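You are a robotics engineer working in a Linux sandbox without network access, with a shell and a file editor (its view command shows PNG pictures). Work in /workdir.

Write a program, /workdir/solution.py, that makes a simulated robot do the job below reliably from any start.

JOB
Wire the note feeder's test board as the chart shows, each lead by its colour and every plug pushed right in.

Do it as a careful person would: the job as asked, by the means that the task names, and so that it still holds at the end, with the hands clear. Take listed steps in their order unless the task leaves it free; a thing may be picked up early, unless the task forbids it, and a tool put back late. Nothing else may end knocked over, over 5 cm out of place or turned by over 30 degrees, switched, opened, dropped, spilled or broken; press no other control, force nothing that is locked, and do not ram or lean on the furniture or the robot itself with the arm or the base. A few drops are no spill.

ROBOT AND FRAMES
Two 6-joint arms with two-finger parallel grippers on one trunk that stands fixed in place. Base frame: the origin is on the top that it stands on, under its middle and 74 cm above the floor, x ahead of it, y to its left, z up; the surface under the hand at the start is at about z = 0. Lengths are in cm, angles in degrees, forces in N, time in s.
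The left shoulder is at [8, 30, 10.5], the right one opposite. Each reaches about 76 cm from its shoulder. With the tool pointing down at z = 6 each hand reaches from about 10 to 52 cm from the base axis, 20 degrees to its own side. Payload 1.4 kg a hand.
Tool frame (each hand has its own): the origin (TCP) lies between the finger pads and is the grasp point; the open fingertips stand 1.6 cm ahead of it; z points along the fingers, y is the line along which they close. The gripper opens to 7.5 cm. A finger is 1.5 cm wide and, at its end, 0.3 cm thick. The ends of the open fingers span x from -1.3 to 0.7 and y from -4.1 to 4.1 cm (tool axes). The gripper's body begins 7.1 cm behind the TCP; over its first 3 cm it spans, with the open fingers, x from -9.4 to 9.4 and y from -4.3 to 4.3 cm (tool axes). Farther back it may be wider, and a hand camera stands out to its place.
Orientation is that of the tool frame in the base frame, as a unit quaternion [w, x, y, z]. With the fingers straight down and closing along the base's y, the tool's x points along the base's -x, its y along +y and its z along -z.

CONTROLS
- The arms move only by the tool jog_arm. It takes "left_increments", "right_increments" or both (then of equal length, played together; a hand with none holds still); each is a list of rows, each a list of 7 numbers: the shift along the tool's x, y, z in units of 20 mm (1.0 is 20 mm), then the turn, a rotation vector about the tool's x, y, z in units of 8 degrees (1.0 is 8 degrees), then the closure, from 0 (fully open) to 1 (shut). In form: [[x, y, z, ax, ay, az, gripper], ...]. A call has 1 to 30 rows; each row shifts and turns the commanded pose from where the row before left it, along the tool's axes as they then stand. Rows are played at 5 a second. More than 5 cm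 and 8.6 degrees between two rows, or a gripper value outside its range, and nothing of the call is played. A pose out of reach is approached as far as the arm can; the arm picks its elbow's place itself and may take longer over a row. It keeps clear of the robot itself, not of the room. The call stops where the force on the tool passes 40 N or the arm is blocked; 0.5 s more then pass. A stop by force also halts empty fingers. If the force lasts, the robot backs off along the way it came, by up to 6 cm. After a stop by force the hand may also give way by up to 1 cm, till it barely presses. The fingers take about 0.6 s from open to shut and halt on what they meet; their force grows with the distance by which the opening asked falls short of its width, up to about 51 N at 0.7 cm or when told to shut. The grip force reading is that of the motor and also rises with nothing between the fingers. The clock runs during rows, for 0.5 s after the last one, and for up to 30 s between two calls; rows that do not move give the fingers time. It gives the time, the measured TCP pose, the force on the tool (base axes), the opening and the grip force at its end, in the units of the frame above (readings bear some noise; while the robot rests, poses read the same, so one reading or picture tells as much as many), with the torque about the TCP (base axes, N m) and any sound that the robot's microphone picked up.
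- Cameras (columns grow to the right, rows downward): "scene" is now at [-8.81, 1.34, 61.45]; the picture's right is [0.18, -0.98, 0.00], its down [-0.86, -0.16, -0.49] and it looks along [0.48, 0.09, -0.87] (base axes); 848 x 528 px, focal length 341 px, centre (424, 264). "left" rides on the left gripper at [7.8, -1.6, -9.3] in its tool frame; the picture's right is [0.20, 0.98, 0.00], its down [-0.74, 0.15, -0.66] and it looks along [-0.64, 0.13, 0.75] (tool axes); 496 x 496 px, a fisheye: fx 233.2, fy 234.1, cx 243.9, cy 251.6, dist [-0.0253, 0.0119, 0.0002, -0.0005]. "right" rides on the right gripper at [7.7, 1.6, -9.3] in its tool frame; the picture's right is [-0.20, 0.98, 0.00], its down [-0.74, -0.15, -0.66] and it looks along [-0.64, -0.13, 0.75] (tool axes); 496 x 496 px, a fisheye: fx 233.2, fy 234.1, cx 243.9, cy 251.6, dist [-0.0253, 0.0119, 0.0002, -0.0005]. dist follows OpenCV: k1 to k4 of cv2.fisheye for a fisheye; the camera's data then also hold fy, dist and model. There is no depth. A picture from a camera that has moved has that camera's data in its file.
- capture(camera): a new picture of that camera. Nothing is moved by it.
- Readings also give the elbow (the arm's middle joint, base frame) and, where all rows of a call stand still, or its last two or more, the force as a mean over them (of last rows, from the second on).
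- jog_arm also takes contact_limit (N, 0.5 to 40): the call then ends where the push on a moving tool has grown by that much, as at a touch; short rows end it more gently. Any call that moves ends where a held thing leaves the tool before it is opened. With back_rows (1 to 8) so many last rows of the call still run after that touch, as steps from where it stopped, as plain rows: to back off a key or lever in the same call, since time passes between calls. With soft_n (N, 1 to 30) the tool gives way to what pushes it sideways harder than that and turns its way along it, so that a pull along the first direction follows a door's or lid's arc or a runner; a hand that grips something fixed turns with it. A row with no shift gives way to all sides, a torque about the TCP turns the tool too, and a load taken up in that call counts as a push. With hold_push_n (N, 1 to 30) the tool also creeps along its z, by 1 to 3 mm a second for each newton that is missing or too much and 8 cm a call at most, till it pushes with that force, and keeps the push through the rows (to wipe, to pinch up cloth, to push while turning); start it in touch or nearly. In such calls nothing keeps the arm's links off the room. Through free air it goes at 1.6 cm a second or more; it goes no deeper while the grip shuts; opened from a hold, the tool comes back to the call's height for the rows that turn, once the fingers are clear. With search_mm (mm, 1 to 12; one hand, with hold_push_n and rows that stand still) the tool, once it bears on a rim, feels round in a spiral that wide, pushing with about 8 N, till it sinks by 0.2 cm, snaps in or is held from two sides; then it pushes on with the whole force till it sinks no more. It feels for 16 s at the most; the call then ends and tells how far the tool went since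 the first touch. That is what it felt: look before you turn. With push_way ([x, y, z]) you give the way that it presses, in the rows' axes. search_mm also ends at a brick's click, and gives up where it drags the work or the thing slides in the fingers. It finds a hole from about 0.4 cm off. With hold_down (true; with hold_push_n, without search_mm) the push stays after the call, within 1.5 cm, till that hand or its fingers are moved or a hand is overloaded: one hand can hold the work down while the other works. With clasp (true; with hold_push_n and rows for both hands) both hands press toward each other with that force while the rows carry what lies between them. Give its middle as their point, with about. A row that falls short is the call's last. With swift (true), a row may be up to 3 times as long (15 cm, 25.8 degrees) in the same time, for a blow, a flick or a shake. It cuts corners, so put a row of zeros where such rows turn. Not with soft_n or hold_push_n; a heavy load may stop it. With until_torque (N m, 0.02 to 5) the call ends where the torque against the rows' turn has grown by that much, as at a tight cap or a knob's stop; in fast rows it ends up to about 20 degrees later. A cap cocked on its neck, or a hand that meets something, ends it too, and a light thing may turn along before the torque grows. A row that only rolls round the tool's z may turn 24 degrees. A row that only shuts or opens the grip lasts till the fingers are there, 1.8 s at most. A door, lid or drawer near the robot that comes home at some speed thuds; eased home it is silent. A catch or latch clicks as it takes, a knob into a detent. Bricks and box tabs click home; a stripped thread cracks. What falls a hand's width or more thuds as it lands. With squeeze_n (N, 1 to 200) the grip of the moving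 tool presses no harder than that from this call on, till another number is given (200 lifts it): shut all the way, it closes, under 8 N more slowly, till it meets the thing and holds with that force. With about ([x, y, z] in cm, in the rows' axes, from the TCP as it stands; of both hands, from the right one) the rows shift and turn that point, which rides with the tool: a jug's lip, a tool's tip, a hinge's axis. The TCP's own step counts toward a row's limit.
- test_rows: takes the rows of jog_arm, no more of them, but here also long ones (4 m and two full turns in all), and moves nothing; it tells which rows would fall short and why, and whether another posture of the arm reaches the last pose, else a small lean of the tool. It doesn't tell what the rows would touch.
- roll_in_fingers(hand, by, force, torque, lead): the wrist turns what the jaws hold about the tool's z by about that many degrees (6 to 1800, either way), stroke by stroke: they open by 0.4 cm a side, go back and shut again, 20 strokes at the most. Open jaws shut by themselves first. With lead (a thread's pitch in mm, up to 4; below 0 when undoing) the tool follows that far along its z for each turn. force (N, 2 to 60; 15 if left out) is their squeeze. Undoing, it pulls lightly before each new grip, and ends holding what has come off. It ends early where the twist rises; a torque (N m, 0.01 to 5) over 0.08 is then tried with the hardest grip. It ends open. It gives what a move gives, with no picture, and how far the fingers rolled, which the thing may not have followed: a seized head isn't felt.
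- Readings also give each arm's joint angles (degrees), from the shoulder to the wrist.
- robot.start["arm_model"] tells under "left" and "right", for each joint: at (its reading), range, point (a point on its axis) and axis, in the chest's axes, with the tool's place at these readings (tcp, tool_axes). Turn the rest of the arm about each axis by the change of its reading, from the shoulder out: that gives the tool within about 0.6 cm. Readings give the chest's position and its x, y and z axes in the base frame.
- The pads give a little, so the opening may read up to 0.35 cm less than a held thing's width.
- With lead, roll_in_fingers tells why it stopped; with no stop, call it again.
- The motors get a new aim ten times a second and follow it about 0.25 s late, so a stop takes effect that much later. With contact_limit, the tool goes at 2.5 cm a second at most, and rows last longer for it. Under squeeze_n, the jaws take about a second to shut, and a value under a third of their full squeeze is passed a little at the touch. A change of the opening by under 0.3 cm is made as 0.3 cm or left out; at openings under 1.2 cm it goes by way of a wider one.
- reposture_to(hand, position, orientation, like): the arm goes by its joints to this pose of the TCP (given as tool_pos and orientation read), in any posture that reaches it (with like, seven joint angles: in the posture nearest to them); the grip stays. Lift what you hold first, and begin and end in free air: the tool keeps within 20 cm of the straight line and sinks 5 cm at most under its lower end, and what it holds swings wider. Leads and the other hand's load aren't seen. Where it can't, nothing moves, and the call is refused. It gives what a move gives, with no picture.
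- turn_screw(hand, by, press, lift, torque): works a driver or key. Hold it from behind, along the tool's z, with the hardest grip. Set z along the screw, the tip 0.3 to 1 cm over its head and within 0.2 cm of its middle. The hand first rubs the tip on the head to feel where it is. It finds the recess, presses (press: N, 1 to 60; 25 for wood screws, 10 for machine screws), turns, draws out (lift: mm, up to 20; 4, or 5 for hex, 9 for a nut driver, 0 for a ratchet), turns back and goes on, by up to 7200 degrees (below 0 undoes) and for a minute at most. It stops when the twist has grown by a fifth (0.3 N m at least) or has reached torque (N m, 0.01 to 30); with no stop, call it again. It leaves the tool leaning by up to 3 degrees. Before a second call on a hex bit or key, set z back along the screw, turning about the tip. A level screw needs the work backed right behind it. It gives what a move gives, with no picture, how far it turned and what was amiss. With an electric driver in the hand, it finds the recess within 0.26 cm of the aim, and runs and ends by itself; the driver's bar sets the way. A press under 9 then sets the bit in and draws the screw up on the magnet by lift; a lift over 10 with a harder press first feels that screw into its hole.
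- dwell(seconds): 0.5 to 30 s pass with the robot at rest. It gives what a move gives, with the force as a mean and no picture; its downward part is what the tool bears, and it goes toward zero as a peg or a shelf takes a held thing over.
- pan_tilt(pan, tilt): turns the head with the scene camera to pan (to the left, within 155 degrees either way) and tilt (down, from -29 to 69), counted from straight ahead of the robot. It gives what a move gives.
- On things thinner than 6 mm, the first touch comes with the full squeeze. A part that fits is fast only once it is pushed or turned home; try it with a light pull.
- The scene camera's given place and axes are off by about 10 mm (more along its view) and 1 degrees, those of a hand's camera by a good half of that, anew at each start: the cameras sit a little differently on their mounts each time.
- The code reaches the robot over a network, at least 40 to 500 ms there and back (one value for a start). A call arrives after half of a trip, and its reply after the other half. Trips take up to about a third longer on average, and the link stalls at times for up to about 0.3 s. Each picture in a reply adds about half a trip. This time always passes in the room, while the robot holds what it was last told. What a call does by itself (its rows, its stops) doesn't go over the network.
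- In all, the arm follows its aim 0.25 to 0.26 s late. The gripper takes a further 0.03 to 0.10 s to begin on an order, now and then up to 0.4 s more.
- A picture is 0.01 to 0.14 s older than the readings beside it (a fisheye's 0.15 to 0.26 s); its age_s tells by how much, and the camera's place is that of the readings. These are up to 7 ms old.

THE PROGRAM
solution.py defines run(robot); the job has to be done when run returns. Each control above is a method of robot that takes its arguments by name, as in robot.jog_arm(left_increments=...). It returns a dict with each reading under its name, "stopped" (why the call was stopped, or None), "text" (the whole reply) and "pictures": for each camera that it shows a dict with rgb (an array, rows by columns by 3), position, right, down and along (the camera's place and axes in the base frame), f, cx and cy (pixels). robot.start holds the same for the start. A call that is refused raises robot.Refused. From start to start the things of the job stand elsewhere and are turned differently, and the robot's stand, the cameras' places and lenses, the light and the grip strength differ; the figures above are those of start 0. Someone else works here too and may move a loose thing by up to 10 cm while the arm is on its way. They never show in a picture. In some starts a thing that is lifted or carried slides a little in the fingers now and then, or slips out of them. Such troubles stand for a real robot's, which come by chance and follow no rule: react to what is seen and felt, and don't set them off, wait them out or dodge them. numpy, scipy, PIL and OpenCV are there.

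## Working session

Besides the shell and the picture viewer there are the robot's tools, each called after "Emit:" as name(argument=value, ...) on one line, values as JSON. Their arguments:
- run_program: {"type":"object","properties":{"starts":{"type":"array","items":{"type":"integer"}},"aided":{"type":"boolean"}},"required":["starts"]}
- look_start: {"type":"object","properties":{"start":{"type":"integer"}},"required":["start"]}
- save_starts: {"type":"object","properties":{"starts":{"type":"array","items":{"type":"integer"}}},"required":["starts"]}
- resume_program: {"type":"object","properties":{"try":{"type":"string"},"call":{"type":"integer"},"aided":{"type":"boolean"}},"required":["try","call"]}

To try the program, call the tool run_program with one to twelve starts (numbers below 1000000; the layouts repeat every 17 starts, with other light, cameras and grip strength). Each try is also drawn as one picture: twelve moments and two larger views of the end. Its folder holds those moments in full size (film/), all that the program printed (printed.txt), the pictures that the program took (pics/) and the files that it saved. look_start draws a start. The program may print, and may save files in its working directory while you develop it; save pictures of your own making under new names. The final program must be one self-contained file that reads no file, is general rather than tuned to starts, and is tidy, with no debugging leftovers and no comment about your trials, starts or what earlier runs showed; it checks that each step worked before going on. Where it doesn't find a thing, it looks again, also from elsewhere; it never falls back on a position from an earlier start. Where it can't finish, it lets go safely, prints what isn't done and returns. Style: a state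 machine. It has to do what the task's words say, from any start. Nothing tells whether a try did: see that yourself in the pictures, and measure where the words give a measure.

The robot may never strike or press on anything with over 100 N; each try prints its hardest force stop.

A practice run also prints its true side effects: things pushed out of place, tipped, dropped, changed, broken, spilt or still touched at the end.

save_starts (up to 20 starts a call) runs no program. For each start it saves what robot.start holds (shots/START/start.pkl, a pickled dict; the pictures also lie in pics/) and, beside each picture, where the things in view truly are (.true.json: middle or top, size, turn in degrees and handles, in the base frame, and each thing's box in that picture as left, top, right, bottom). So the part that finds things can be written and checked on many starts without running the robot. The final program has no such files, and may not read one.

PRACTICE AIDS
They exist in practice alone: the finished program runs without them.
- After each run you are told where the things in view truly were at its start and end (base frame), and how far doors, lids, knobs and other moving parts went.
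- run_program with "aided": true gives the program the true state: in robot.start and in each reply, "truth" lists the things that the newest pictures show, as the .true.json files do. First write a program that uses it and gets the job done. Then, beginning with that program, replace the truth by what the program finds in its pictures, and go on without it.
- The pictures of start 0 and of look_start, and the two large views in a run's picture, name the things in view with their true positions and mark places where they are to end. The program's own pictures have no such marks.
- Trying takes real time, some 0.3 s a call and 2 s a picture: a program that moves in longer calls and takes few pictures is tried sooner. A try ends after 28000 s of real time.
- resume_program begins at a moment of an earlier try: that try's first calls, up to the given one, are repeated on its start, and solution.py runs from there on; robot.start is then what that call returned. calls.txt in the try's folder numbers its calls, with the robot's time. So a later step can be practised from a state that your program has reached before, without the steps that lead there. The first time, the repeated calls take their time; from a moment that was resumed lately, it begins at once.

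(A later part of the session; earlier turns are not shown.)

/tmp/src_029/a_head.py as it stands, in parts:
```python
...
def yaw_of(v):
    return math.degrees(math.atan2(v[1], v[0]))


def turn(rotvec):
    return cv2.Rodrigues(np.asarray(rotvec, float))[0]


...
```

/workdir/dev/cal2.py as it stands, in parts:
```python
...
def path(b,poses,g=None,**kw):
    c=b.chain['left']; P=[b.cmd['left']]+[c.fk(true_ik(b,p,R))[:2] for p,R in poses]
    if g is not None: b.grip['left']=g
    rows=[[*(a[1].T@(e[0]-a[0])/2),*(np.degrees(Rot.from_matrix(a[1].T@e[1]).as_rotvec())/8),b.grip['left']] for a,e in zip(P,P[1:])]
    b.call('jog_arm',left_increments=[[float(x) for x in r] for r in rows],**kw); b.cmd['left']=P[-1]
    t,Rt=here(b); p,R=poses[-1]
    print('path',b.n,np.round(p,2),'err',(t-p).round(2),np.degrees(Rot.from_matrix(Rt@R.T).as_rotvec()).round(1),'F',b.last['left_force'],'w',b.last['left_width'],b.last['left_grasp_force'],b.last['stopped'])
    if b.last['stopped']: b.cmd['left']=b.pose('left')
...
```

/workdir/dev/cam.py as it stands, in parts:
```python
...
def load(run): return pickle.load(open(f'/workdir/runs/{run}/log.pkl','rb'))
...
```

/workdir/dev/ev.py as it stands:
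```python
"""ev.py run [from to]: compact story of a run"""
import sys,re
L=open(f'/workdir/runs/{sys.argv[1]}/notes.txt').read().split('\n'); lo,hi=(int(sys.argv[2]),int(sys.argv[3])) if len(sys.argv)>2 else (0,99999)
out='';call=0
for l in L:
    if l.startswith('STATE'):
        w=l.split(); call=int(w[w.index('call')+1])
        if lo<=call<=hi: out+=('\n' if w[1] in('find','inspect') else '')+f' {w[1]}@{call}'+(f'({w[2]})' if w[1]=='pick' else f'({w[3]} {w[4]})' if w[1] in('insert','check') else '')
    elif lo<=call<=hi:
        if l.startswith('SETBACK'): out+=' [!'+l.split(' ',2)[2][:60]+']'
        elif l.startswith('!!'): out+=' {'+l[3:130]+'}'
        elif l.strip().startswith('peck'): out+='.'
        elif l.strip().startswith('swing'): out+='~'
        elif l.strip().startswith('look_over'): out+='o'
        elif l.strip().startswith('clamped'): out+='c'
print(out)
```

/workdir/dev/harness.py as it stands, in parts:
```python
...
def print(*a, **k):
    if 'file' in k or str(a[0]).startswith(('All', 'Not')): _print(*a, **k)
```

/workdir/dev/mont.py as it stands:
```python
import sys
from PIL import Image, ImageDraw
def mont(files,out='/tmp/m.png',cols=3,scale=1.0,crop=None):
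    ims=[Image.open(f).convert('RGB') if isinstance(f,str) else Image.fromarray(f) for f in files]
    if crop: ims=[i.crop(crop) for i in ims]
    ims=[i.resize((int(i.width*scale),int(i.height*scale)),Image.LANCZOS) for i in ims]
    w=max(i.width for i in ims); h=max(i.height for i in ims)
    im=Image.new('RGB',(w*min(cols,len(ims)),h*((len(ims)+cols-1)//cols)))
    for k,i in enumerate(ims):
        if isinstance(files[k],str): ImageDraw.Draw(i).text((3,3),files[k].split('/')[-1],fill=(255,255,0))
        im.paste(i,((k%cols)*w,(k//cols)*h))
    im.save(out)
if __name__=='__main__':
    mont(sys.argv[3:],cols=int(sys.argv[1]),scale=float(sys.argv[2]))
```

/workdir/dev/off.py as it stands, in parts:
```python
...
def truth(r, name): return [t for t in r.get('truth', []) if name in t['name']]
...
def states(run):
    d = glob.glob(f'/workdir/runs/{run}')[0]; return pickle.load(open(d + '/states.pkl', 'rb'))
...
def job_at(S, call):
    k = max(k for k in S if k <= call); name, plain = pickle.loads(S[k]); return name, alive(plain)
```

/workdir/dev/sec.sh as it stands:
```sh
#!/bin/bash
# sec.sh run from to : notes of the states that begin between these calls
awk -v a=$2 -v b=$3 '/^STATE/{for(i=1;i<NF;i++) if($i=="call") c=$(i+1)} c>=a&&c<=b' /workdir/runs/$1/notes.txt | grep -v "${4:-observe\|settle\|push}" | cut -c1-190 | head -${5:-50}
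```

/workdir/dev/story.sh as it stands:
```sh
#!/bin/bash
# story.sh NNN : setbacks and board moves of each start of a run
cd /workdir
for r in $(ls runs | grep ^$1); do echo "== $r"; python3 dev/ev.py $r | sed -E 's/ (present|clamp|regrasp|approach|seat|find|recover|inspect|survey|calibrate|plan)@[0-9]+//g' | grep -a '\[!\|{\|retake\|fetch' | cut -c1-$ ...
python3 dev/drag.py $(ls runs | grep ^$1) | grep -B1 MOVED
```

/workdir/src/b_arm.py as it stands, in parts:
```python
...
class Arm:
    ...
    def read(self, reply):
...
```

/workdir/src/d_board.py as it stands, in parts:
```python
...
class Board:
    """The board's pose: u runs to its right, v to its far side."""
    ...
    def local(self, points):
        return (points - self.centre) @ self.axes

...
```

```bash
cd /workdir; bash dev/story.sh 031 260 | head -150
```

```text
== 031_start2
oo pick@304(black) [!neither hand can get at the black plug]
o pick@311(black) [!the left hand shut to 0.0 cm, not on a plug's body]
o pick@332(black) [!neither hand can get at the black plug]
o pick@339(black) [!neither hand can get at the black plug]
o pick@346(black) [!neither hand can get at the black plug]
o pick@353(black) [!neither hand can get at the black plug]
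o pick@551(blue)~ {stopped stopped in row 23 (left hand): the arm was blocked; the commanded pose is now the measured one} {reach ['left hand out of reach, approached as far as the arm can']} [!the left arm was stopped on its way]~ {reach ['left hand out of re
o pick@761(black) [!neither hand can get at the black plug]
o pick@768(black) [!neither hand can get at the black plug]
o pick@775(black) [!the left hand shut to 0.0 cm, not on a plug's body]
o pick@793(black) [!neither hand can get at the black plug]
o pick@800(black) [!neither hand can get at the black plug]
ooo pick@811(black) [!neither hand can get at the black plug]
== 031_start3
oo pick@153(yellow)c [!the left arm cannot reach [26.4 25.  28.2]] [!the left arm cannot reach [26.4 25.  28.2]] fetch@191 [!there is no free spot to lay the plug down] [!the left arm cannot reach [26.4 24.9 28.1]] fetch@199 [!there is no free spot to lay the 
== 031_start4
oo {stopped stopped in row 4 (left hand): the force on the tool passed its limit at 40 N (the readings are from after the stop); th} [!the left arm was stopped on its way] {stopped stopped in row 2 (left hand): the force on the tool passed its limit at 40 N (t
oo pick@568(red) [!the right arm cannot reach [35.1 26.9 24.9]]c insert@633(SWITCH IN)... check@664(SWITCH IN)
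o pick@669(blue) {stopped stopped in row 25 (left hand): the force on the tool passed its limit at 40 N (the readings are from after the stop); t} [!the left arm was stopped on its way] {stopped stopped in row 3 (left hand): the force on the tool passed its li
o pick@678(blue)~c insert@738(MOTOR +).. {reach ['left hand out of reach, approached as far as the arm can']} {reach ['left hand out of reach, approached as far as the arm can']} check@765(MOTOR +)
ooo pick@774(blue) [!the left hand shut to 0.0 cm, not on a plug's body]
o pick@793(blue) [!the left hand shut to 0.0 cm, not on a plug's body]
o pick@813(blue) [!the left hand shut to 0.0 cm, not on a plug's body]
o pick@832(blue) [!the left hand shut to 0.0 cm, not on a plug's body]
o pick@853(blue) [!the left hand shut to 0.0 cm, not on a plug's body]
o pick@872(blue) [!the left hand shut to 0.0 cm, not on a plug's body]
o pick@892(blue) [!the left hand shut to 0.0 cm, not on a plug's body]
o pick@912(blue) [!the left hand shut to 0.0 cm, not on a plug's body]
== 031_start5
o pick@388(red)c~ insert@437(BATTERY +) [!socket BATTERY + is not seen where it was] insert@443(BATTERY +).. check@471(BATTERY +)
o pick@556(blue)~c insert@610(MOTOR +) [!socket MOTOR + is not seen where it was] insert@616(MOTOR +) [!the board has been moved] fetch@621
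 check@805(MOTOR +) [!no plug is seen standing in socket MOTOR +]
ooo pick@820(blue) [!the left arm cannot reach [20.8 28.3  7.7]]
oo pick@832(blue) [!the left hand shut to 0.0 cm, not on a plug's body]
oo pick@855(blue) [!neither hand can get at the blue plug]
o pick@862(blue) [!the right arm cannot reach [26.4  5.2 19.1]] [!the right arm cannot reach [25.7  1.8 19.4]] fetch@889
 check@1000(MOTOR -) [!no plug is seen standing in socket MOTOR -]
oo pick@1013(black) [!neither hand can get at the black plug]
o pick@1021(black) [!neither hand can get at the black plug]
o pick@1028(black) [!neither hand can get at the black plug]
oo pick@1038(black) [!neither hand can get at the black plug]
o pick@1045(black) [!the left hand shut to 0.0 cm, not on a plug's body]
o pick@1063(black) [!the left hand shut to 0.0 cm, not on a plug's body]
o pick@1081(black) [!neither hand can get at the black plug]
oo pick@1090(black) [!neither hand can get at the black plug]
oo pick@1099(black) [!neither hand can get at the black plug]
oo pick@1109(black) [!neither hand can get at the black plug]
o pick@1116(black) [!neither hand can get at the black plug]
o pick@1123(black) [!neither hand can get at the black plug]
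o pick@1130(black) [!neither hand can get at the black plug]
o pick@1137(black) [!neither hand can get at the black plug]
o pick@1144(black) [!neither hand can get at the black plug]
oo pick@1153(black) [!neither hand can get at the black plug]
o pick@1160(black) [!neither hand can get at the black plug]
o pick@1166(black) [!neither hand can get at the black plug]
o pick@1173(black) [!the left hand shut to 0.0 cm, not on a plug's body]
oo pick@1193(black) [!neither hand can get at the black plug]
o pick@1200(black) [!neither hand can get at the black plug]
== 031_start6
ooooooooooooooooooooooo [!no loose red plug is to be seen]
ooooooooooo [!no loose red plug is to be seen]
ooooooooooooooo [!no loose red plug is to be seen]
ooooooooooooo [!no loose red plug is to be seen]
ooooooooooooo [!no loose red plug is to be seen]
ooooooooooooooo [!no loose red plug is to be seen]
oo pick@689(blue)~c insert@743(MOTOR +) [!socket MOTOR + is not seen where it was] insert@749(MOTOR +) [!socket MOTOR + is not seen where it was] fetch@754
oo pick@762(blue)c insert@804(MOTOR +) [!socket MOTOR + is not seen where it was] insert@810(MOTOR +) [!socket MOTOR + is not seen where it was] fetch@815
oo pick@823(blue) [!the left hand shut to 0.0 cm, not on a plug's body]
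o pick@841(blue)c insert@887(MOTOR +) [!socket MOTOR + is not seen where it was] fetch@892
oooooooooooooooooooo [!no loose red plug is to be seen]
oooooooooooooooooooo [!no loose red plug is to be seen]
oooooooooooooooooo [!no loose red plug is to be seen]
ooooooooooooooo [!no loose red plug is to be seen]
ooooooooooooooo [!no loose red plug is to be seen]
oooooooooooooooo [!no loose red plug is to be seen]
oo pick@1151(blue)c insert@1200(MOTOR +) [!socket MOTOR + is not seen where it was] insert@1206(MOTOR +) [!socket MOTOR + is not seen where it was] fetch@1211
oo pick@1219(blue)c insert@1266(MOTOR +) [!socket MOTOR + is not seen where it was] insert@1272(MOTOR +) [!socket MOTOR + is not seen where it was] fetch@1277
oo pick@1285(blue)c insert@1330(MOTOR +) [!socket MOTOR + is not seen where it was] insert@1336(MOTOR +) [!socket MOTOR + is not seen where it was] fetch@1341
oooooooooooooooo [!no loose red plug is to be seen]
oooooooooooooooooo [!no loose red plug is to be seen]
ooooooooooooooo [!no loose red plug is to be seen]
oooooooooooooooo [!no loose red plug is to be seen]
oooooooooooooo [!no loose red plug is to be seen]
ooooooooooooooo [!no loose red plug is to be seen]
oo pick@1578(blue)c insert@1623(MOTOR +) [!socket MOTOR + is not seen where it was]
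== 031_start7
oo pick@152(yellow)c insert@201(BUTTON IN).. {stopped stopped in row 3 (left hand): the force on the tool passed its limit at 43 N (the readings are from after the stop); th} check@228(BUTTON IN)
o pick@233(black)c~ insert@296(BATTERY -)......... [!the pin does not enter socket BATTERY -] insert@320(BATTERY -).. check@346(BATTERY -)
ooo pick@355(black) [!the left hand shut to 0.0 cm, not on a plug's body]
o pick@376(black) [!neither hand can get at the black plug]
o pick@382(black) [!neither hand can get at the black plug]
o pick@389(black) [!neither hand can get at the black plug]
o pick@395(black) [!neither hand can get at the black plug]
o pick@402(black) [!neither hand can get at the black plug]
o pick@750(black) [!neither hand can get at the black plug]
o pick@757(black) [!the left hand shut to 0.0 cm, not on a plug's body]
ooooooooooo [!no loose black plug is to be seen]
o pick@804(black) [!neither hand can get at the black plug]
o pick@811(black) [!neither hand can get at the black plug]
o pick@818(black) [!neither hand can get at the black plug]
o pick@825(black) [!neither hand can get at the black plug]
o pick@832(black) [!neither hand can get at the black plug]
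o pick@839(black) [!the left hand shut to 0.0 cm, not on a plug's body]
oo pick@861(black) [!neither hand can get at the black plug]
o pick@868(black) [!neither hand can get at the black plug]
o pick@875(black) [!neither hand can get at the black plug]
o pick@882(black) [!neither hand can get at the black plug]
o pick@889(black) [!neither hand can get at the black plug]
ooo pick@900(black) [!the left hand shut to 0.0 cm, not on a plug's body]
oo pick@921(black) [!the left hand shut to 0.0 cm, not on a plug's body]
o pick@939(black) [!the left hand shut to 0.0 cm, not on a plug's body]
o pick@960(black) [!neither hand can get at the black plug]
oo pick@969(black) {stopped stopped in row 1 (left hand): the force on the tool passed its limit at 40 N (the readings are from after the stop); th} [!the black plug is no longer in the left hand]
oooooo pick@1000(black) [!neither hand can get at the black plug]
ooooo pick@1015(black) [!neither hand can get at the black plug]
o pick@1022(black) [!neither hand can get at the black plug]
oo pick@1031(black) fetch@1046
== 031_start4
   MOVED 977 978 blue ['approach'] second [-0.5 -0.1 -2. ]
== 031_start5
   MOVED 571 574 blue ['present'] first [-1.2  0.8  5. ]
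   MOVED 878 879 blue ['present'] second [-0.3 -1.8 -3. ]
   MOVED 884 885 blue ['present'] second [ 0.8 -3.  -5. ]
   MOVED 889 890 blue ['fetch'] second [ 0.3 -1.8 -2. ]
== 031_start6
   MOVED 457 458 red ['check'] first [-5.   0.5 25. ]
   MOVED 458 459 red ['find'] first [ -2.9  30.3 128. ]
   MOVED 460 461 red ['find'] first [-15.1  -3.1  33. ]
   MOVED 462 463 red ['find'] first [-5.1  0.3 15. ]
   MOVED 464 465 red ['find'] first [  3.6  -2.4 -12. ]
   MOVED 466 467 red ['find'] first [  9.1   3.2 -27. ]
   MOVED 468 469 red ['find'] first [-16.1  -3.1  35. ]
   MOVED 470 471 red ['find'] first [ 35.    7.9 -14. ]
   MOVED 472 473 red ['find'] first [-14.7  -2.6 -42. ]
   MOVED 474 475 red ['find'] first [ 1.6  6.1 16. ]
   MOVED 476 477 red ['find'] first [  6.2 -16.8 -44. ]
   MOVED 477 478 red ['find'] first [-0.6 -1.   8. ]
   MOVED 478 479 red ['find'] first [-27.6   6.6  83. ]
   MOVED 480 481 red ['find'] first [33.7 17.5 -9. ]
   MOVED 482 483 red ['find'] first [-20.1 -10.6 -25. ]
   MOVED 484 485 red ['find'] first [-17.6 -11.2  11. ]
   MOVED 486 487 red ['find'] first [43.9 12.  -6. ]
   MOVED 488 489 red ['find'] first [ -5.  -6. -19.]
   MOVED 490 491 red ['find'] first [-19.1   1.6 -18. ]
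   MOVED 491 492 red ['find'] first [-0.9  0.2  2. ]
   MOVED 492 493 red ['find'] first [ 11.8 -18.4 -39. ]
   MOVED 494 495 red ['find'] first [ 6.6 -2.5 -8. ]
   MOVED 495 496 red ['find'] first [1.5 0.2 1. ]
   MOVED 496 497 red ['find'] first [-27.   15.3  63. ]
```

```bash
cd /workdir && bash dev/sec.sh 031_start6 395 460 'observe\|settle\|push' 40 | cut -c1-200; python3 dev/pv.py 031_start6 420,440,450,456,459 -m left -c 5 -s 0.7; ls runs/031_start6/film
```

```text
STATE regrasp red MOTOR - call 404 t 722.6
    belief left [33.03  6.15 20.19] [-0.2  -0.98 -0.  ] truth [-0.18 -0.06 -0.01]
    belief left [33.01  6.13 20.29] [-0.2  -0.98 -0.  ] truth [-0.16 -0.08  0.09]
    belief left [33.   6.1 20.3] [-0.2  -0.98 -0.  ] truth [-0.13 -0.09  0.1 ]
    load [0.16 0.   1.1 ] 63.26 0.0 width 1.13 quality 0.62 0.63
STATE approach red MOTOR - call 422 t 750.2
  swing [36.67  8.81  1.83] [24.78 59.29  0.  ] [-28.  -2.   0.]
  approach -46.25 [-22.95 -11.   115.54  49.89  99.7   25.38]
STATE insert red BATTERY + call 427 t 771.9
    load [0.16 0.   1.08] 63.06 0.01 width 1.13 quality 0.53 0.53
    board 0.31 0.31 [0. 0. 0.]
    hole [ 0.06  0.02 -0.  ]
    peck [0.15 0.82 0.  ] depth 0.0 [-2.2 -1.5  6.9] truth (array([-0.11, -0.32,  4.  ]), 2)
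    miss [0.28 0.77 0.  ] True tilt [0.34 0.67] truth (array([-0.76,  0.24,  0.  ]), 1)
    peck [-0.12  0.05 -0.  ] depth 0.4 [-0.1 -0.4  4.1] truth (array([-0.76,  0.24,  0.  ]), 1)
STATE seat red BATTERY + call 432 t 783.0
    eased [-0.08  0.01 -1.41] [-0.2 -2.1  3.7] advance 1.0
    truth (array([-0.09, -0.12, -1.4 ]), 1)
    eased [-0.08  0.   -1.51] [-1.5 -1.3  3.3] advance 0.1
STATE check red BATTERY + call 455 t 824.2
    check 457 BATTERY + (array([ 0.  , -0.01, -0.02]), np.float64(0.6092947730108887)) truth (array([ 0.01, -0.13, -1.4 ]), 1)
STATE find red BATTERY + call 458 t 827.6
    board 0.11 0.01 [-14.23 -11.42   0.  ]
  look_over left [23.78 61.66  0.  ] 460 {'red': [([11.2, 49.3, 0.7], 1.48)]}
    board 0.21 0.09 [13.18  1.88  0.  ]
  look_over left [11.17 49.32  0.67] 462 {'red': [([5.4, 43.3, 0.6], 1.4)], 'blue': [([-1.1, 46.4, 0.6], 1.3), ([-2.8, 49.2, 0.7], 1.21)]}
    board 0.17 0.04 [-12.99  -0.09   0.  ]
  look_over left [ 5.41 43.29  0.65] 464 {'red': [([3.9, 44.4, 0.6], 1.43), ([4.7, 41.8, 0.5], 1.39)], 'blue': [([-5.7, 47.1, 0.7], 1.27), ([-2.9, 44.9, 0.6], 1.26)]}
    board 0.07 0.0 [ -4.98 -12.43   0.  ]
  look_over left [ 3.88 44.38  0.64] 466 {'red': [([4.1, 44.4, 0.6], 1.33)], 'blue': [([-5.6, 49.4, 0.6], 1.34)]}
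    board 0.08 0.0 [-10.35 -11.84   0.  ]
  look_over left [21.02 56.86  0.  ] 468 {'red': [([5.1, 45.8, 0.7], 1.54)], 'blue': [([2.1, 51.6, 0.7], 1.44), ([2.4, 53.4, 0.5], 1.26)]}
    board 0.11 0.02 [-7.94 -6.37  0.  ]
  look_over left [ 5.09 45.84  0.68] 470 {'blue': [([-8.2, 43.9, 0.6], 1.39), ([-11.0, 46.2, 0.6], 1.3), ([-9.3, 45.7, 0.6], 1.29)]}
    board 0.06 -0.0 [-12.82   1.4    0.  ]
  look_over left [34.5  62.36  0.  ] 472 {'red': [([21.1, 57.4, 0.6], 1.59), ([30.3, 50.3, 1.9], 1.37)], 'blue': [([24.3, 52.6, 0.6], 1.41), ([23.8, 54.9, 0.6], 1.21)]}
    board 0.08 -0.01 [-13.25  -2.47   0.  ]
  look_over left [21.09 57.36  0.6 ] 474 {}
    board 0.17 -0.01 [-12.14 -11.65   0.  ]
  look_over left [23.25 73.2   0.  ] 476 {'blue': [([39.4, 71.8, 0.6], 1.42)]}
00_0s.png
01_78s.png
02_191s.png
03_303s.png
04_584s.png
05_893s.png
06_1230s.png
07_1679s.png
08_2297s.png
09_2689s.png
10_3140s.png
11_3531s.pngTraceback (most recent call last):
  File "/workdir/dev/pv.py", line 21, in <module>
    ims.sort(key=lambda t:t[0]); mont([x for _,x in ims],cols=a.c,scale=a.s,out='/tmp/m.png'); print([i for i,_ in ims])
                                 ~~~~^^^^^^^^^^^^^^^^^^^^^^^^^^^^^^^^^^^^^^^^^^^^^^^^^^^^^^^^
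  File "/workdir/dev/mont.py", line 7, in mont
    w=max(i.width for i in ims); h=max(i.height for i in ims)
ValueError: max() iterable argument is empty
```

View /tmp/m.png

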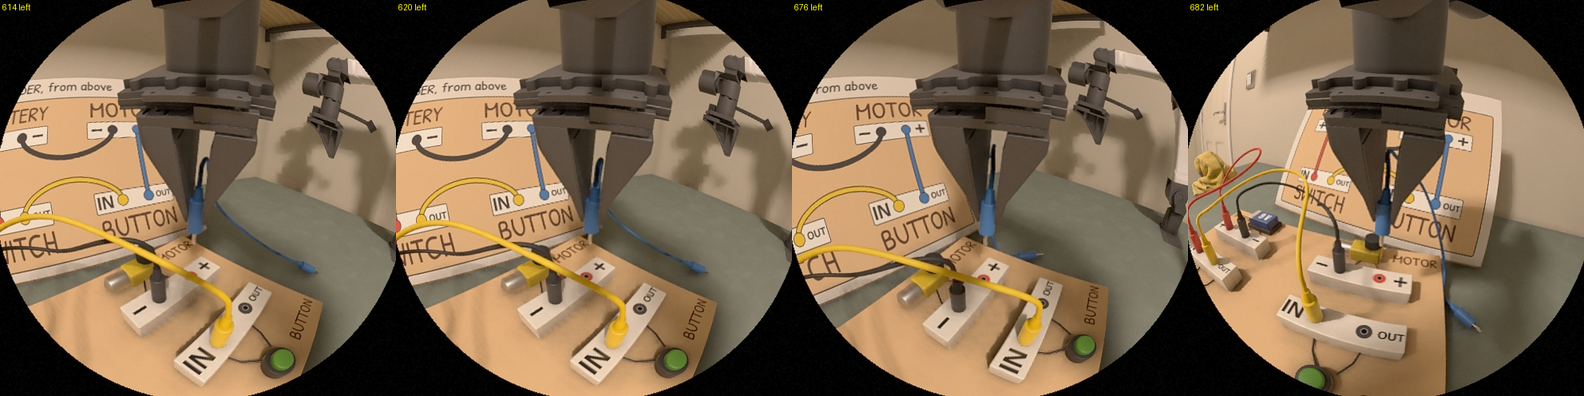

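```bash
cd /workdir && cat dev/pv.py | head -30; python3 dev/pv.py 031_start6 428,430,444,457,460 -m left -c 5 -s 0.7
```

```text
"""pv.py run calls [-s scale -c cols -k crop]: pictures of these calls"""
import sys,glob,os,pickle,argparse,numpy as np
from PIL import Image, ImageDraw
sys.path.insert(0,'/workdir/dev'); from mont import mont
ap=argparse.ArgumentParser(); ap.add_argument('run'); ap.add_argument('calls'); ap.add_argument('-c',type=int,default=4); ap.add_argument('-s',type=float,default=0.7); ap.add_argument('-k',default=None); ap.add_argument('-g',type=float,default=0.7); ap.add_argument('-m',default='left,right,scene')
a=ap.parse_args(); d=glob.glob(f'/workdir/runs/{a.run}')[0]; log=pickle.load(open(d+'/log.pkl','rb'))
want=set()
for part in a.calls.split(','):
    lo,_,hi=part.partition('-'); want|=set(range(int(lo),int(hi or lo)+1))
ims=[]
for c in a.m.split(','):
    files=sorted(glob.glob(f'{d}/pics/*_{c}.png'),key=lambda f:int(os.path.basename(f).split('_')[0]))
    calls=[i for i,(n,kw,r) in enumerate(log) if c in r.get('pictures',{})]
    for i,f in zip(calls,files[len(files)-len(calls):]):
        if i in want:
            x=np.array(Image.open(f).convert('RGB'))/255.
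            if c!='scene': x=np.rot90(x,2)
            im=Image.fromarray((x**a.g*255).astype(np.uint8))
            if a.k: im=im.crop(eval(a.k))
            ImageDraw.Draw(im).text((3,3),f'{i} {c}',fill=(255,255,0)); ims.append((i,np.array(im)))
ims.sort(key=lambda t:t[0]); mont([x for _,x in ims],cols=a.c,scale=a.s,out='/tmp/m.png'); print([i for i,_ in ims])
[457, 460]
```

```bash
cd /workdir && python3 dev/pv.py 031_start6 426-462 -m left -c 4 -s 0.8; python3 dev/t42.py 031_start6 455 459 2>&1 | head -40
```

```text
[429, 431, 443, 457, 460, 462]
check red leash None load None
456 jog_arm t 825.1 force [-0.3, 1.2, -2.6] None w 2.43
456 board [30.5, 31.1, 3.0] -85.0
457 board [30.5, 31.1, 3.0] -85.0
458 jog_arm t 827.6 force [-2.5, -1.0, -19.3] None w 2.43
458 board [25.5, 31.6, 9.0] -60.0
459 jog_arm t 833.1 force [2.0, -5.2, -12.2] None w 2.43
459 board [22.6, 61.9, 4.8] 68.0
```

View /tmp/m.png

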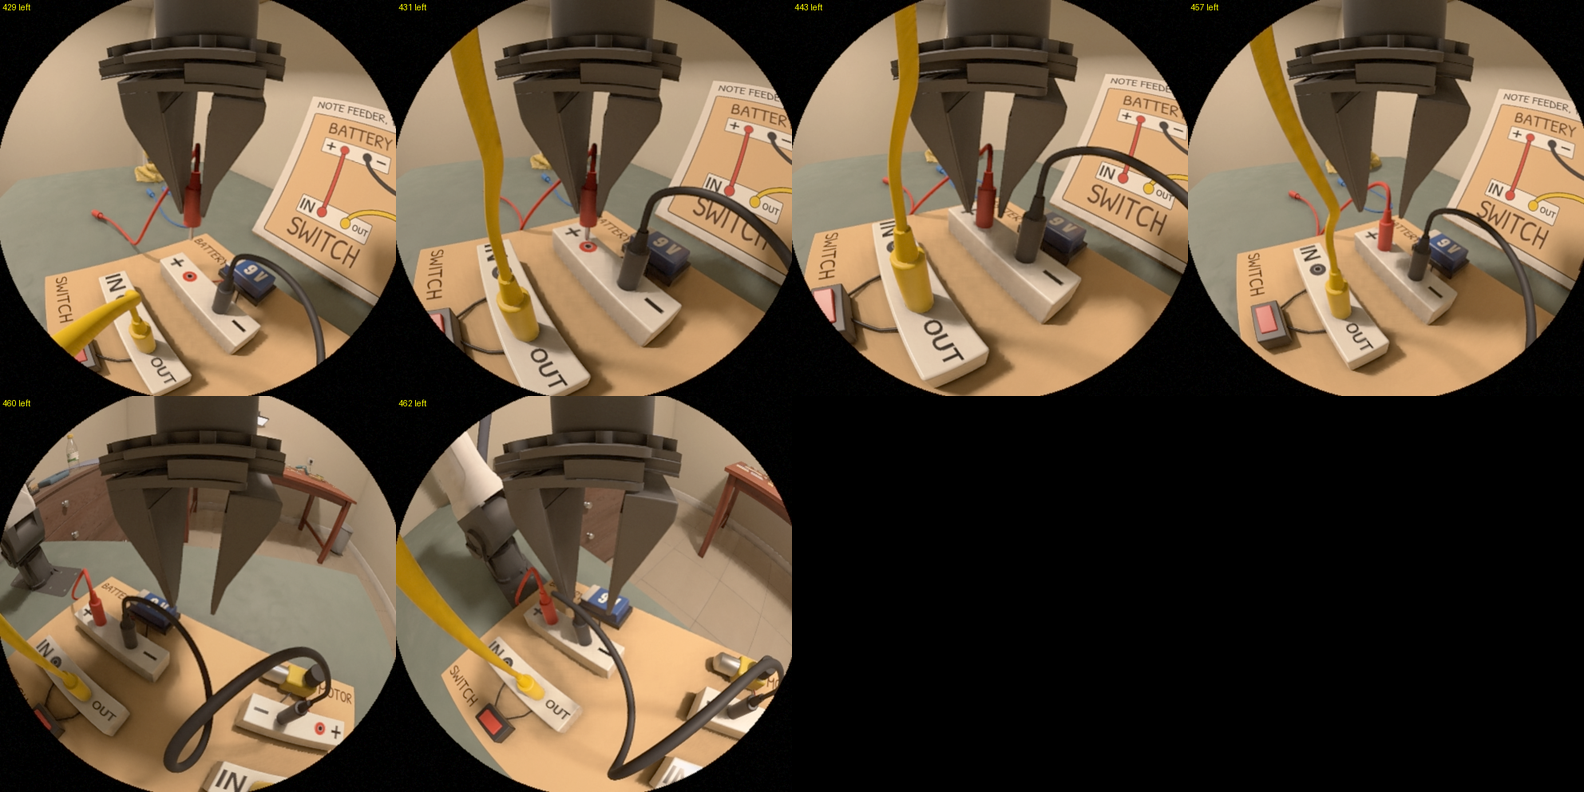

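```bash
cd /workdir && bash dev/sec.sh 031_start2 296 335 'observe\|settle\|push\|board ' 30 | cut -c1-220; python3 - <<'EOF'
exec(open('/workdir/dev/off.py').read())
for run,calls in (('031_start2',(225,235,245,250,255,260,300)),('031_start7',(290,296,320,350,372)),('031_start5',(1000,1010))):
    log=pickle.load(open(f'/workdir/runs/{run}/log.pkl','rb'))
    t=truth(log[0][2],'board'); TB=Board(*t[0]['centre'][:2],t[0]['yaw'])
    for c in calls:
        for k in range(c,c+8):
            T=truth(log[k][2],'black plug')
            if len(T)==2: print(run,k,[TB.local(np.array(x['centre'])).round(1).tolist() for x in T]); break
EOF
```

```text
STATE check black BATTERY - call 297 t 604.3
    check 299 BATTERY - (array([ 0.01, -0.  ,  0.04]), np.float64(0.6056286384875011)) truth (array([-0.01, -0.03, -1.4 ]), 0)
STATE find black BATTERY - call 300 t 608.4
  look_over left [24.06 57.27  0.  ] 302 {'black': [([35.2, 51.4, 0.6], 1.56)], 'blue': [([43.2, 69.7, 0.6], 1.81), ([46.7, 67.7, 0.6], 1.75)]}
  look_over left [35.23 51.43  0.6 ] 304 {'black': [([35.1, 51.6, 0.6], 1.53)], 'blue': [([46.8, 67.8, 0.6], 1.77), ([43.3, 69.8, 0.6], 1.77)]}
STATE pick black BATTERY - call 304 t 618.3
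SETBACK pick neither hand can get at the black plug
STATE recover black BATTERY - call 304 t 618.3
STATE find black BATTERY - call 309 t 628.3
  look_over left [35.07 51.58  0.  ] 311 {'black': [([34.9, 51.7, 1.9], 1.48), ([35.1, 51.6, 0.6], 1.36)], 'blue': [([43.3, 69.8, 0.6], 1.65), ([46.7, 67.8, 0.6], 1.64)]}
STATE pick black BATTERY - call 311 t 632.1
  pick left [34.92 51.71  1.9 ] [ 0.75  0.43 -0.5 ] -1 0 149.93 cost 5.6
    belief left [34.96 51.68  1.35] [ 0.71  0.43 -0.55] truth [-0.06 -0.06  0.17]
    belief left [34.91 51.55  1.62] [ 0.71  0.45 -0.54] truth [ 0.06 -0.1   0.44]
    down [-0.02 -0.06  1.25] [ 1.8  1.8 11.1]
SETBACK pick the left hand shut to 0.0 cm, not on a plug's body
STATE recover black BATTERY - call 325 t 657.7
STATE find black BATTERY - call 330 t 665.0
  look_over left [34.92 51.71  0.  ] 332 {'black': [([35.1, 51.6, 0.6], 1.38)], 'blue': [([43.2, 69.8, 0.6], 1.84), ([46.7, 67.9, 0.6], 1.83)]}
STATE pick black BATTERY - call 332 t 668.9
SETBACK pick neither hand can get at the black plug
STATE recover black BATTERY - call 332 t 668.9Traceback (most recent call last):
  File "<stdin>", line 1, in <module>
  File "<string>", line 5, in <module>
ModuleNotFoundError: No module named 'mont'
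```

```bash
cd /workdir && python3 dev/pv.py 031_start2 262-320 -m left -c 5 -s 0.64
```

```text
[263, 271, 273, 285, 299, 302, 304, 311, 313, 318]
```

View /tmp/m.png

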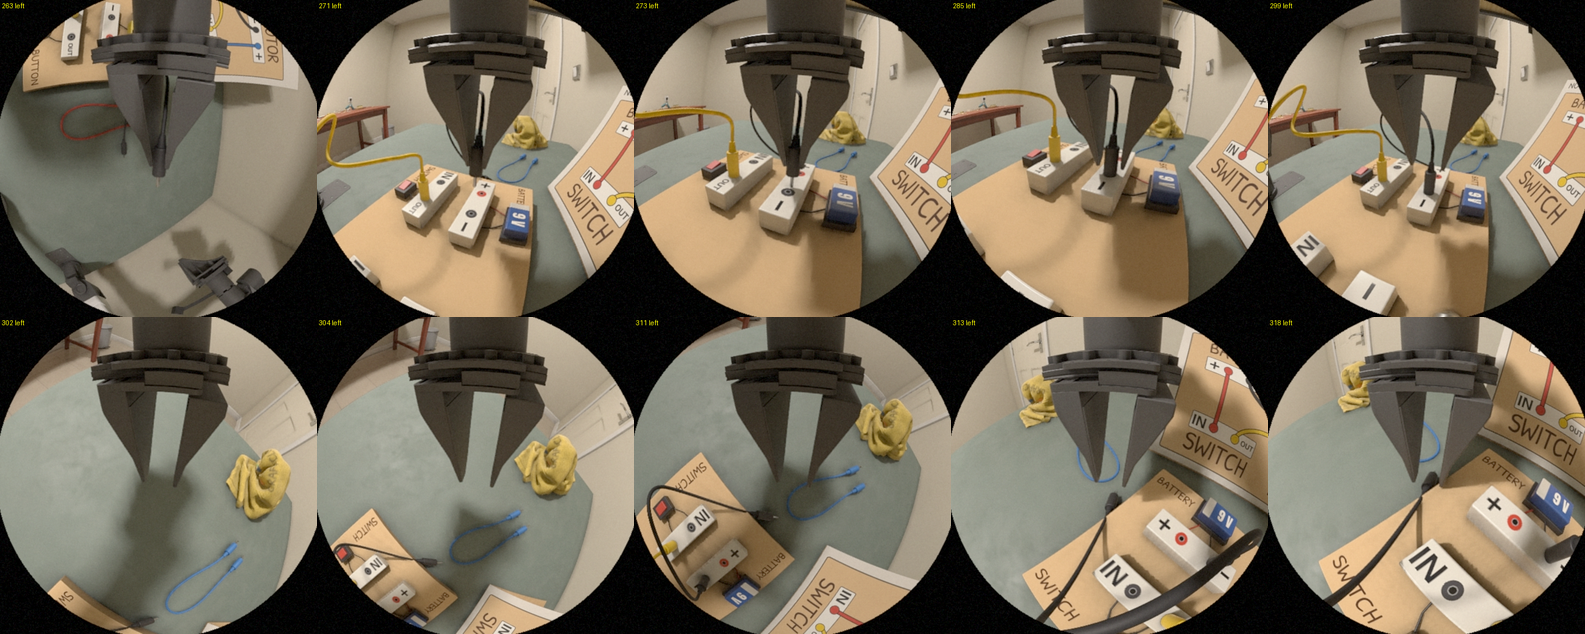

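```bash
cd /workdir && cat > dev/t47.py <<'EOF'
"""where the second plug lies after the first is seated"""
exec(open('/workdir/dev/off.py').read())
import re
for run in sorted(sum((glob.glob(f'/workdir/runs/{p}*') for p in sys.argv[1:]),[])):
    log=pickle.load(open(run+'/log.pkl','rb')); N=open(run+'/notes.txt').read()
    t=truth(log[0][2],'board'); TB=Board(*t[0]['centre'][:2],t[0]['yaw'])
    done=set(); side=None; swing=None
    for line in N.split('\n'):
        m=re.match(r'  approach (\S+)',line)
        if m: side=(float(m.group(1))+270)%360-270
        m=re.match(r'  swing .*\[(.*)\]$',line)
        if m: swing=m.group(1).split()[:2]
        m=re.match(r'STATE check (\w+) (\w+ \S+) call (\d+)',line)
        if m and m.group(1) not in done:
            col=m.group(1); done.add(col); c=int(m.group(3)); out=None
            for k in range(c,min(c+12,len(log))):
                tb=truth(log[k][2],'board')
                if tb: TB=Board(*tb[0]['centre'][:2],tb[0]['yaw'])
                T=[TB.local(np.array(x['centre'])) for x in truth(log[k][2],col+' plug') if abs(x['centre'][2]-5.8)>0.3]
                if T: out=T[0]; break
            print(os.path.basename(run),col,m.group(2),'side %.0f'%side,'spot',swing,'lies',out if out is None else out.round(1)); swing=None
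EOF
python3 dev/t47.py 030 031 | sort -k2,2 -s
```

```text
030_start0 black BATTERY - side -39 spot ['-28.', '-0.'] lies [-20.5   0.6   1. ]
030_start1 black BATTERY - side 12 spot ['-28.', '-12.'] lies [-26.5  -8.1   0.9]
030_start11 black BATTERY - side -21 spot ['-28.', '-0.'] lies [-28.7  -0.3   0.7]
030_start13 black BATTERY - side -14 spot ['-28.', '-6.'] lies [-26.3  -3.7   1. ]
030_start2 black BATTERY - side 7 spot ['-28.', '-12.'] lies [-23.7  -8.7   0.6]
030_start8 black BATTERY - side -15 spot ['-28.', '-8.'] lies [-23.2  -4.4   0.9]
031_start2 black BATTERY - side 7 spot ['-28.', '-12.'] lies [-19.6   2.6   1.1]
031_start4 black BATTERY - side 17 spot ['-28.', '-8.'] lies [-22.9  -8.7   1. ]
031_start5 black BATTERY - side 5 spot ['-28.', '-6.'] lies [-25.3  -6.4   0.8]
031_start6 black BATTERY - side -6 spot ['-28.', '-2.'] lies [-24.6  -5.5   1. ]
031_start7 black BATTERY - side -43 spot ['-28.', '-12.'] lies [-18.9  -0.9   1.2]
030_start0 blue MOTOR + side -149 spot ['28.', '2.'] lies [26.2  2.9  0.8]
030_start1 blue MOTOR + side -158 spot ['28.', '8.'] lies [28.3  8.1  0.7]
030_start11 blue MOTOR + side -91 spot ['28.', '-12.'] lies [21.6  2.   0.6]
030_start13 blue MOTOR + side -154 spot ['28.', '-12.'] lies [20.2 -3.7  0.6]
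030_start2 blue MOTOR + side -156 spot ['28.', '6.'] lies [25.   6.5  1. ]
030_start8 blue MOTOR + side -155 spot ['28.', '-2.'] lies [23.7  6.7  0.9]
031_start2 blue MOTOR + side -173 spot ['28.', '2.'] lies [27.5  6.5  1. ]
031_start4 blue MOTOR + side -103 spot ['28.', '4.'] lies [20.5 10.5  0.8]
031_start5 blue MOTOR + side -151 spot ['28.', '6.'] lies [23.6  3.4  0.6]
031_start7 blue MOTOR + side -173 spot ['28.', '2.'] lies [28.2  5.4  0.6]
030_start0 red BATTERY + side -39 spot ['-28.', '-0.'] lies [-34.1   3.8   0.6]
030_start1 red BATTERY + side 22 spot ['-28.', '-12.'] lies [-32.7  -9.5   0.8]
030_start11 red BATTERY + side -41 spot ['-28.', '-0.'] lies [-35.6   5.4   0.7]
030_start13 red BATTERY + side -44 spot ['-28.', '-6.'] lies [-24.5  -3.1   0.9]
030_start2 red BATTERY + side 27 spot ['-28.', '-12.'] lies [-26.8 -12.9   0.6]
030_start8 red BATTERY + side -45 spot ['-28.', '-8.'] lies [-35.9  -3.8   0.7]
031_start2 red BATTERY + side 27 spot ['-28.', '-12.'] lies [-23.  -12.2   1. ]
031_start4 red BATTERY + side 27 spot ['-28.', '-8.'] lies [-22.2 -11.3   1. ]
031_start5 red BATTERY + side -45 spot ['-28.', '-6.'] lies [-30.2  -6.7   0.9]
031_start6 red BATTERY + side -46 spot ['-28.', '-2.'] lies [-35.9  -1.3   0.7]
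031_start7 red BATTERY + side 27 spot ['-28.', '-12.'] lies [-26.3 -11.6   0.6]
030_start0 yellow SWITCH OUT side -9 spot ['-28.', '-0.'] lies [-28.4   1.3   0.7]
030_start1 yellow SWITCH OUT side 22 spot ['-28.', '-12.'] lies [-27.3 -12.7   0.6]
030_start11 yellow SWITCH OUT side -31 spot ['-28.', '-0.'] lies [-29.7   0.5   0.7]
030_start13 yellow SWITCH OUT side -14 spot ['-28.', '-6.'] lies [-28.1  -8.2   1. ]
030_start2 yellow SWITCH OUT side 7 spot ['-28.', '-12.'] lies [-28.5 -12.5   0.6]
030_start8 yellow SWITCH OUT side 5 spot ['-28.', '-8.'] lies [-29.1  -9.8   0.6]
031_start2 yellow SWITCH OUT side 7 spot ['-28.', '-12.'] lies [-23.  -12.7   1. ]
031_start3 yellow SWITCH OUT side -2 spot ['-28.', '-6.'] lies [-29.9  -8.1   0.6]
031_start4 yellow SWITCH OUT side 17 spot ['-28.', '-8.'] lies [-24.1 -11.6   1. ]
031_start5 yellow SWITCH OUT side 5 spot ['-28.', '-6.'] lies [-26.6  -9.2   0.6]
031_start6 yellow SWITCH OUT side -6 spot ['-28.', '-2.'] lies [-29.1  -0.8   0.7]
031_start7 yellow SWITCH OUT side 7 spot ['-28.', '-12.'] lies [-26.  -12.8   0.7]
```

```bash
cd /workdir && cat dev/t42.py; python3 dev/t42.py 031_start2 263 270 4; python3 dev/t42.py 031_start7 283 296 4
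```

```text
"""t42.py run from to: commanded path of the left hand in the (believed) board frame"""
exec(open('/workdir/dev/off.py').read())
run,a,b=sys.argv[1],int(sys.argv[2]),int(sys.argv[3]); step=int(sys.argv[4]) if len(sys.argv)>4 else 3
log=pickle.load(open(f'/workdir/runs/{run}/log.pkl','rb')); S=states(run); n,j=job_at(S,a); B=j.room.board; L=j.left
print(n,j.colour,'leash',None if j.room.leash is None else B.local(j.room.leash),'load',L.load and (L.load.centre,L.load.axis))
p,R=L.chain.forward(L.aim)
for i in range(a+1,b+1):
    name,kw,r=log[i]
    for k,row in enumerate(kw.get('left_increments',[])):
        p=p+R@(2*np.array(row[:3])); R=R@turn(np.radians(8*np.array(row[3:6])))
        if k%step==0 and j.room.leash is not None:
            g=L.load or REAR_GRASP; d=R.T@(j.room.leash-p)-g.rear; x=d@np.cross((0,1,0),g.axis)
            print('  ',i,k,B.local(p).round(1),'pin',(B.axes.T@R@g.axis).round(1),'cam',(B.axes.T@R@np.cross((0,1,0),g.axis)).round(1),f'dist {np.linalg.norm(d):.0f} az {math.degrees(math.atan2(d[1],-x)):.0f} rad {math.hypot(d[1],x):.0f} along {d@g.axis:.0f}')
    if 'left_force' in r: print(i,name,'t',r['time'],'force',r['left_force'],r['stopped'],'w',r['left_width'])
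    t=truth(r,'board')
    if t: print(i,'board',t[0]['centre'],t[0]['yaw'])
approach black leash None load (array([0.22, 0.01, 1.11]), array([0.44, 0.  , 0.9 ]))
264 jog_arm t 527.8 force [-0.1, 1.0, -1.1] None w 1.1
265 jog_arm t 534.7 force [-2.2, -2.0, -4.2] None w 1.12
266 jog_arm t 541.6 force [1.1, 1.8, 3.1] None w 1.13
267 jog_arm t 546.9 force [-0.8, -0.2, 1.1] None w 1.13
267 board [30.6, 32.2, 3.0] -97.0
268 jog_arm t 549.1 force [2.6, 1.8, 1.0] None w 1.13
268 board [30.6, 32.2, 3.0] -97.0
269 jog_arm t 553.8 force [0.9, 1.1, 0.4] None w 1.13
269 board [30.6, 32.2, 3.0] -97.0
270 jog_arm t 554.9 force [0.3, 0.8, 0.4] None w 1.13
270 board [30.6, 32.2, 3.0] -97.0
regrasp black leash None load (array([-0.76,  0.01,  1.42]), array([-0.99, -0.01,  0.14]))
284 jog_arm t 547.8 force [3.0, -0.7, -0.2] None w 1.15
284 board [32.3, 32.4, 3.1] -97.0
285 jog_arm t 549.2 force [1.5, -0.7, 0.5] None w 1.13
285 board [32.3, 32.4, 3.1] -97.0
286 jog_arm t 550.6 force [2.1, -0.4, 0.0] None w 1.13
286 board [32.3, 32.4, 3.1] -97.0
287 jog_arm t 554.3 force [1.6, -0.6, -0.6] None w 1.13
287 board [32.3, 32.4, 3.1] -97.0
288 jog_arm t 555.4 force [1.4, -0.4, -0.1] None w 1.13
288 board [32.3, 32.4, 3.1] -97.0
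289 board [32.3, 32.4, 3.1] -97.0
290 jog_arm t 560.2 force [2.0, -1.1, 1.8] None w 1.13
291 jog_arm t 567.2 force [5.9, 1.7, 5.7] None w 1.13
292 jog_arm t 574.0 force [1.1, 1.5, 1.9] None w 1.13
293 jog_arm t 575.1 force [0.8, 1.7, 2.5] None w 1.13
294 jog_arm t 580.2 force [0.9, 3.6, 3.2] None w 1.13
294 board [32.3, 32.4, 3.1] -97.0
295 jog_arm t 582.6 force [0.4, -0.4, -0.4] None w 1.13
295 board [32.3, 32.4, 3.1] -97.0
296 jog_arm t 586.6 force [2.2, -0.8, 0.9] None w 1.13
296 board [32.3, 32.4, 3.1] -97.0
```

```bash
cd /workdir && cat > dev/path.py <<'EOF'
"""path.py run from to [step]: commanded path of the left hand in the board frame, with the true plugs"""
exec(open('/workdir/dev/off.py').read())
run,a,b=sys.argv[1],int(sys.argv[2]),int(sys.argv[3]); step=int(sys.argv[4]) if len(sys.argv)>4 else 5
log=pickle.load(open(f'/workdir/runs/{run}/log.pkl','rb')); S=states(run); n,j=job_at(S,a); B=j.room.board; L=j.left
print(n,j.colour,'leash',None if j.room.leash is None else B.local(j.room.leash))
for i in range(a+1,b+1):
    name,kw,r=log[i]
    prev=next(log[k][2] for k in range(i-1,-1,-1) if 'left_tool_pos' in log[k][2])
    w,x,y,z=prev['left_orientation']; p,R=np.array(prev['left_tool_pos']),Rotation.from_quat([x,y,z,w]).as_matrix()
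    rows=kw.get('left_increments',[]); out=[]
    for k,row in enumerate(rows):
        p=p+R@(2*np.array(row[:3])); R=R@turn(np.radians(8*np.array(row[3:6])))
        if k%step==step-1 or k==len(rows)-1: out.append('%d,%d,%d/%d'%(*B.local(p).round(),(yaw_of(B.axes.T@R[:,0])+270)%360-270))
    T=[B.local(np.array(x['centre'])).round().astype(int).tolist() for x in truth(r,j.colour+' plug')]
    t=truth(r,'board'); 
    if rows or T: print(i,' '.join(out),'F',np.round(r.get('left_force',[0])).astype(int).tolist(),T,('B %.1f %.1f %d'%(*B.local(np.array(t[0]['centre']))[:2],t[0]['yaw']-B.yaw)) if t else '')
EOF
python3 dev/path.py 031_start2 263 272 ; python3 dev/path.py 031_start7 289 297; python3 dev/path.py 031_start2 104 112
```

```text
approach black leash None
264 34,12,23/-56 43,15,26/-57 47,15,26/-59 F [0, 1, -1] [[47, 16, 24], [39, 16, 7]] 
265 48,16,38/-52 44,17,48/-44 33,24,49/-31 20,27,49/-18 8,27,48/-5 -4,25,48/7 F [-2, -2, -4] [[-4, 27, 47], [-17, 18, 28]] 
266 -14,20,48/19 -22,12,48/32 -28,4,48/45 -31,-6,47/58 -32,-10,47/63 -32,-10,47/63 F [1, 2, 3] [[-34, -10, 46], [-33, -19, 26]] 
267 -32,-9,40/59 -31,-10,33/55 -27,-8,27/47 -22,-7,22/41 -21,-7,21/39 F [-1, 0, 1] [[-20, -7, 19], [-26, -13, 2]] B 0.3 0.5 0
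268 -17,-3,14/14 -16,-2,13/9 F [3, 2, 1] [[-16, -3, 11], [-25, -12, 2]] B 0.3 0.5 0
269 -18,2,19/21 -14,5,18/19 -7,4,13/10 -6,4,12/9 F [1, 1, 0] [[-7, 4, 11], [-19, 3, 2]] B 0.3 0.5 0
270 -6,4,12/8 F [0, 1, 0] [[-7, 4, 11], [-19, 3, 2]] B 0.3 0.5 0
271  F [0] [[-7, 4, 11], [-19, 3, 2]] B 0.3 0.5 0
272 -8,4,11/10 -8,4,9/9 -7,4,7/9 -7,4,7/9 F [1, 0, 9] [[-8, 3, 7], [-19, 3, 1]] B 0.3 0.5 0
approach black leash None
290 32,13,21/-56 40,20,23/-53 46,23,24/-50 F [2, -1, 2] [[47, 23, 24], [35, 26, 8]] 
291 47,25,37/-42 43,25,47/-34 31,30,47/-23 18,32,47/-12 6,31,47/-1 -6,27,47/8 F [6, 2, 6] [[-5, 29, 47], [-16, 21, 30]] 
292 -15,22,47/19 -23,14,47/30 -28,6,47/41 -31,-3,47/52 -31,-9,46/58 -31,-9,46/58 F [1, 2, 2] [[-33, -9, 46], [-33, -20, 29]] 
293 -32,-9,46/59 F [1, 2, 2] [[-33, -9, 46], [-33, -20, 29]] 
294 -31,-9,39/54 -30,-9,33/50 -26,-8,27/43 -21,-7,21/36 -21,-7,21/36 F [1, 4, 3] [[-21, -7, 19], [-29, -16, 2]] B 0.4 -0.2 0
295 -17,-4,14/16 -15,-3,12/6 F [0, 0, 0] [[-16, -4, 11], [-28, -15, 2]] B 0.4 -0.2 0
296 -10,4,14/11 -6,5,13/9 -7,2,12/5 F [2, -1, 1] [[-7, 3, 11], [-19, -5, 2]] B 0.4 -0.2 0
297 -7,3,12/6 F [0, 0, 1] [[-7, 3, 11], [-19, -5, 2]] B 0.4 -0.2 0
regrasp yellow leash None
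105  F [0, 1, 0] [[25, 4, 20], [29, 8, 1]] B 0.3 0.5 0
106  F [0, 1, 2] [[25, 4, 20], [29, 8, 1]] B 0.3 0.5 0
107  F [1, 1, 2] [[25, 4, 20], [29, 8, 1]] B 0.3 0.5 0
108 23,4,21/-55 F [2, 0, 1] [[25, 4, 20], [29, 8, 1]] B 0.3 0.5 0
109  F [0] [[25, 4, 20], [29, 8, 1]] B 0.3 0.5 0
110 30,12,24/-49 36,13,26/-55 37,12,26/-57 F [-4, 3, -3] [[37, 13, 24], [28, 18, 3]] B 0.3 0.5 0
111 38,15,36/-51 38,14,48/-44 25,20,48/-28 12,23,48/-13 0,21,48/2 -12,17,48/17 F [4, 1, 3] [[-12, 19, 47], [-15, 16, 25]] 
112 -21,10,48/32 -28,1,48/48 -32,-10,48/63 -32,-10,48/63 -32,-10,48/63 F [1, 0, -1] [[-33, -10, 46], [-33, -15, 24]] 
```

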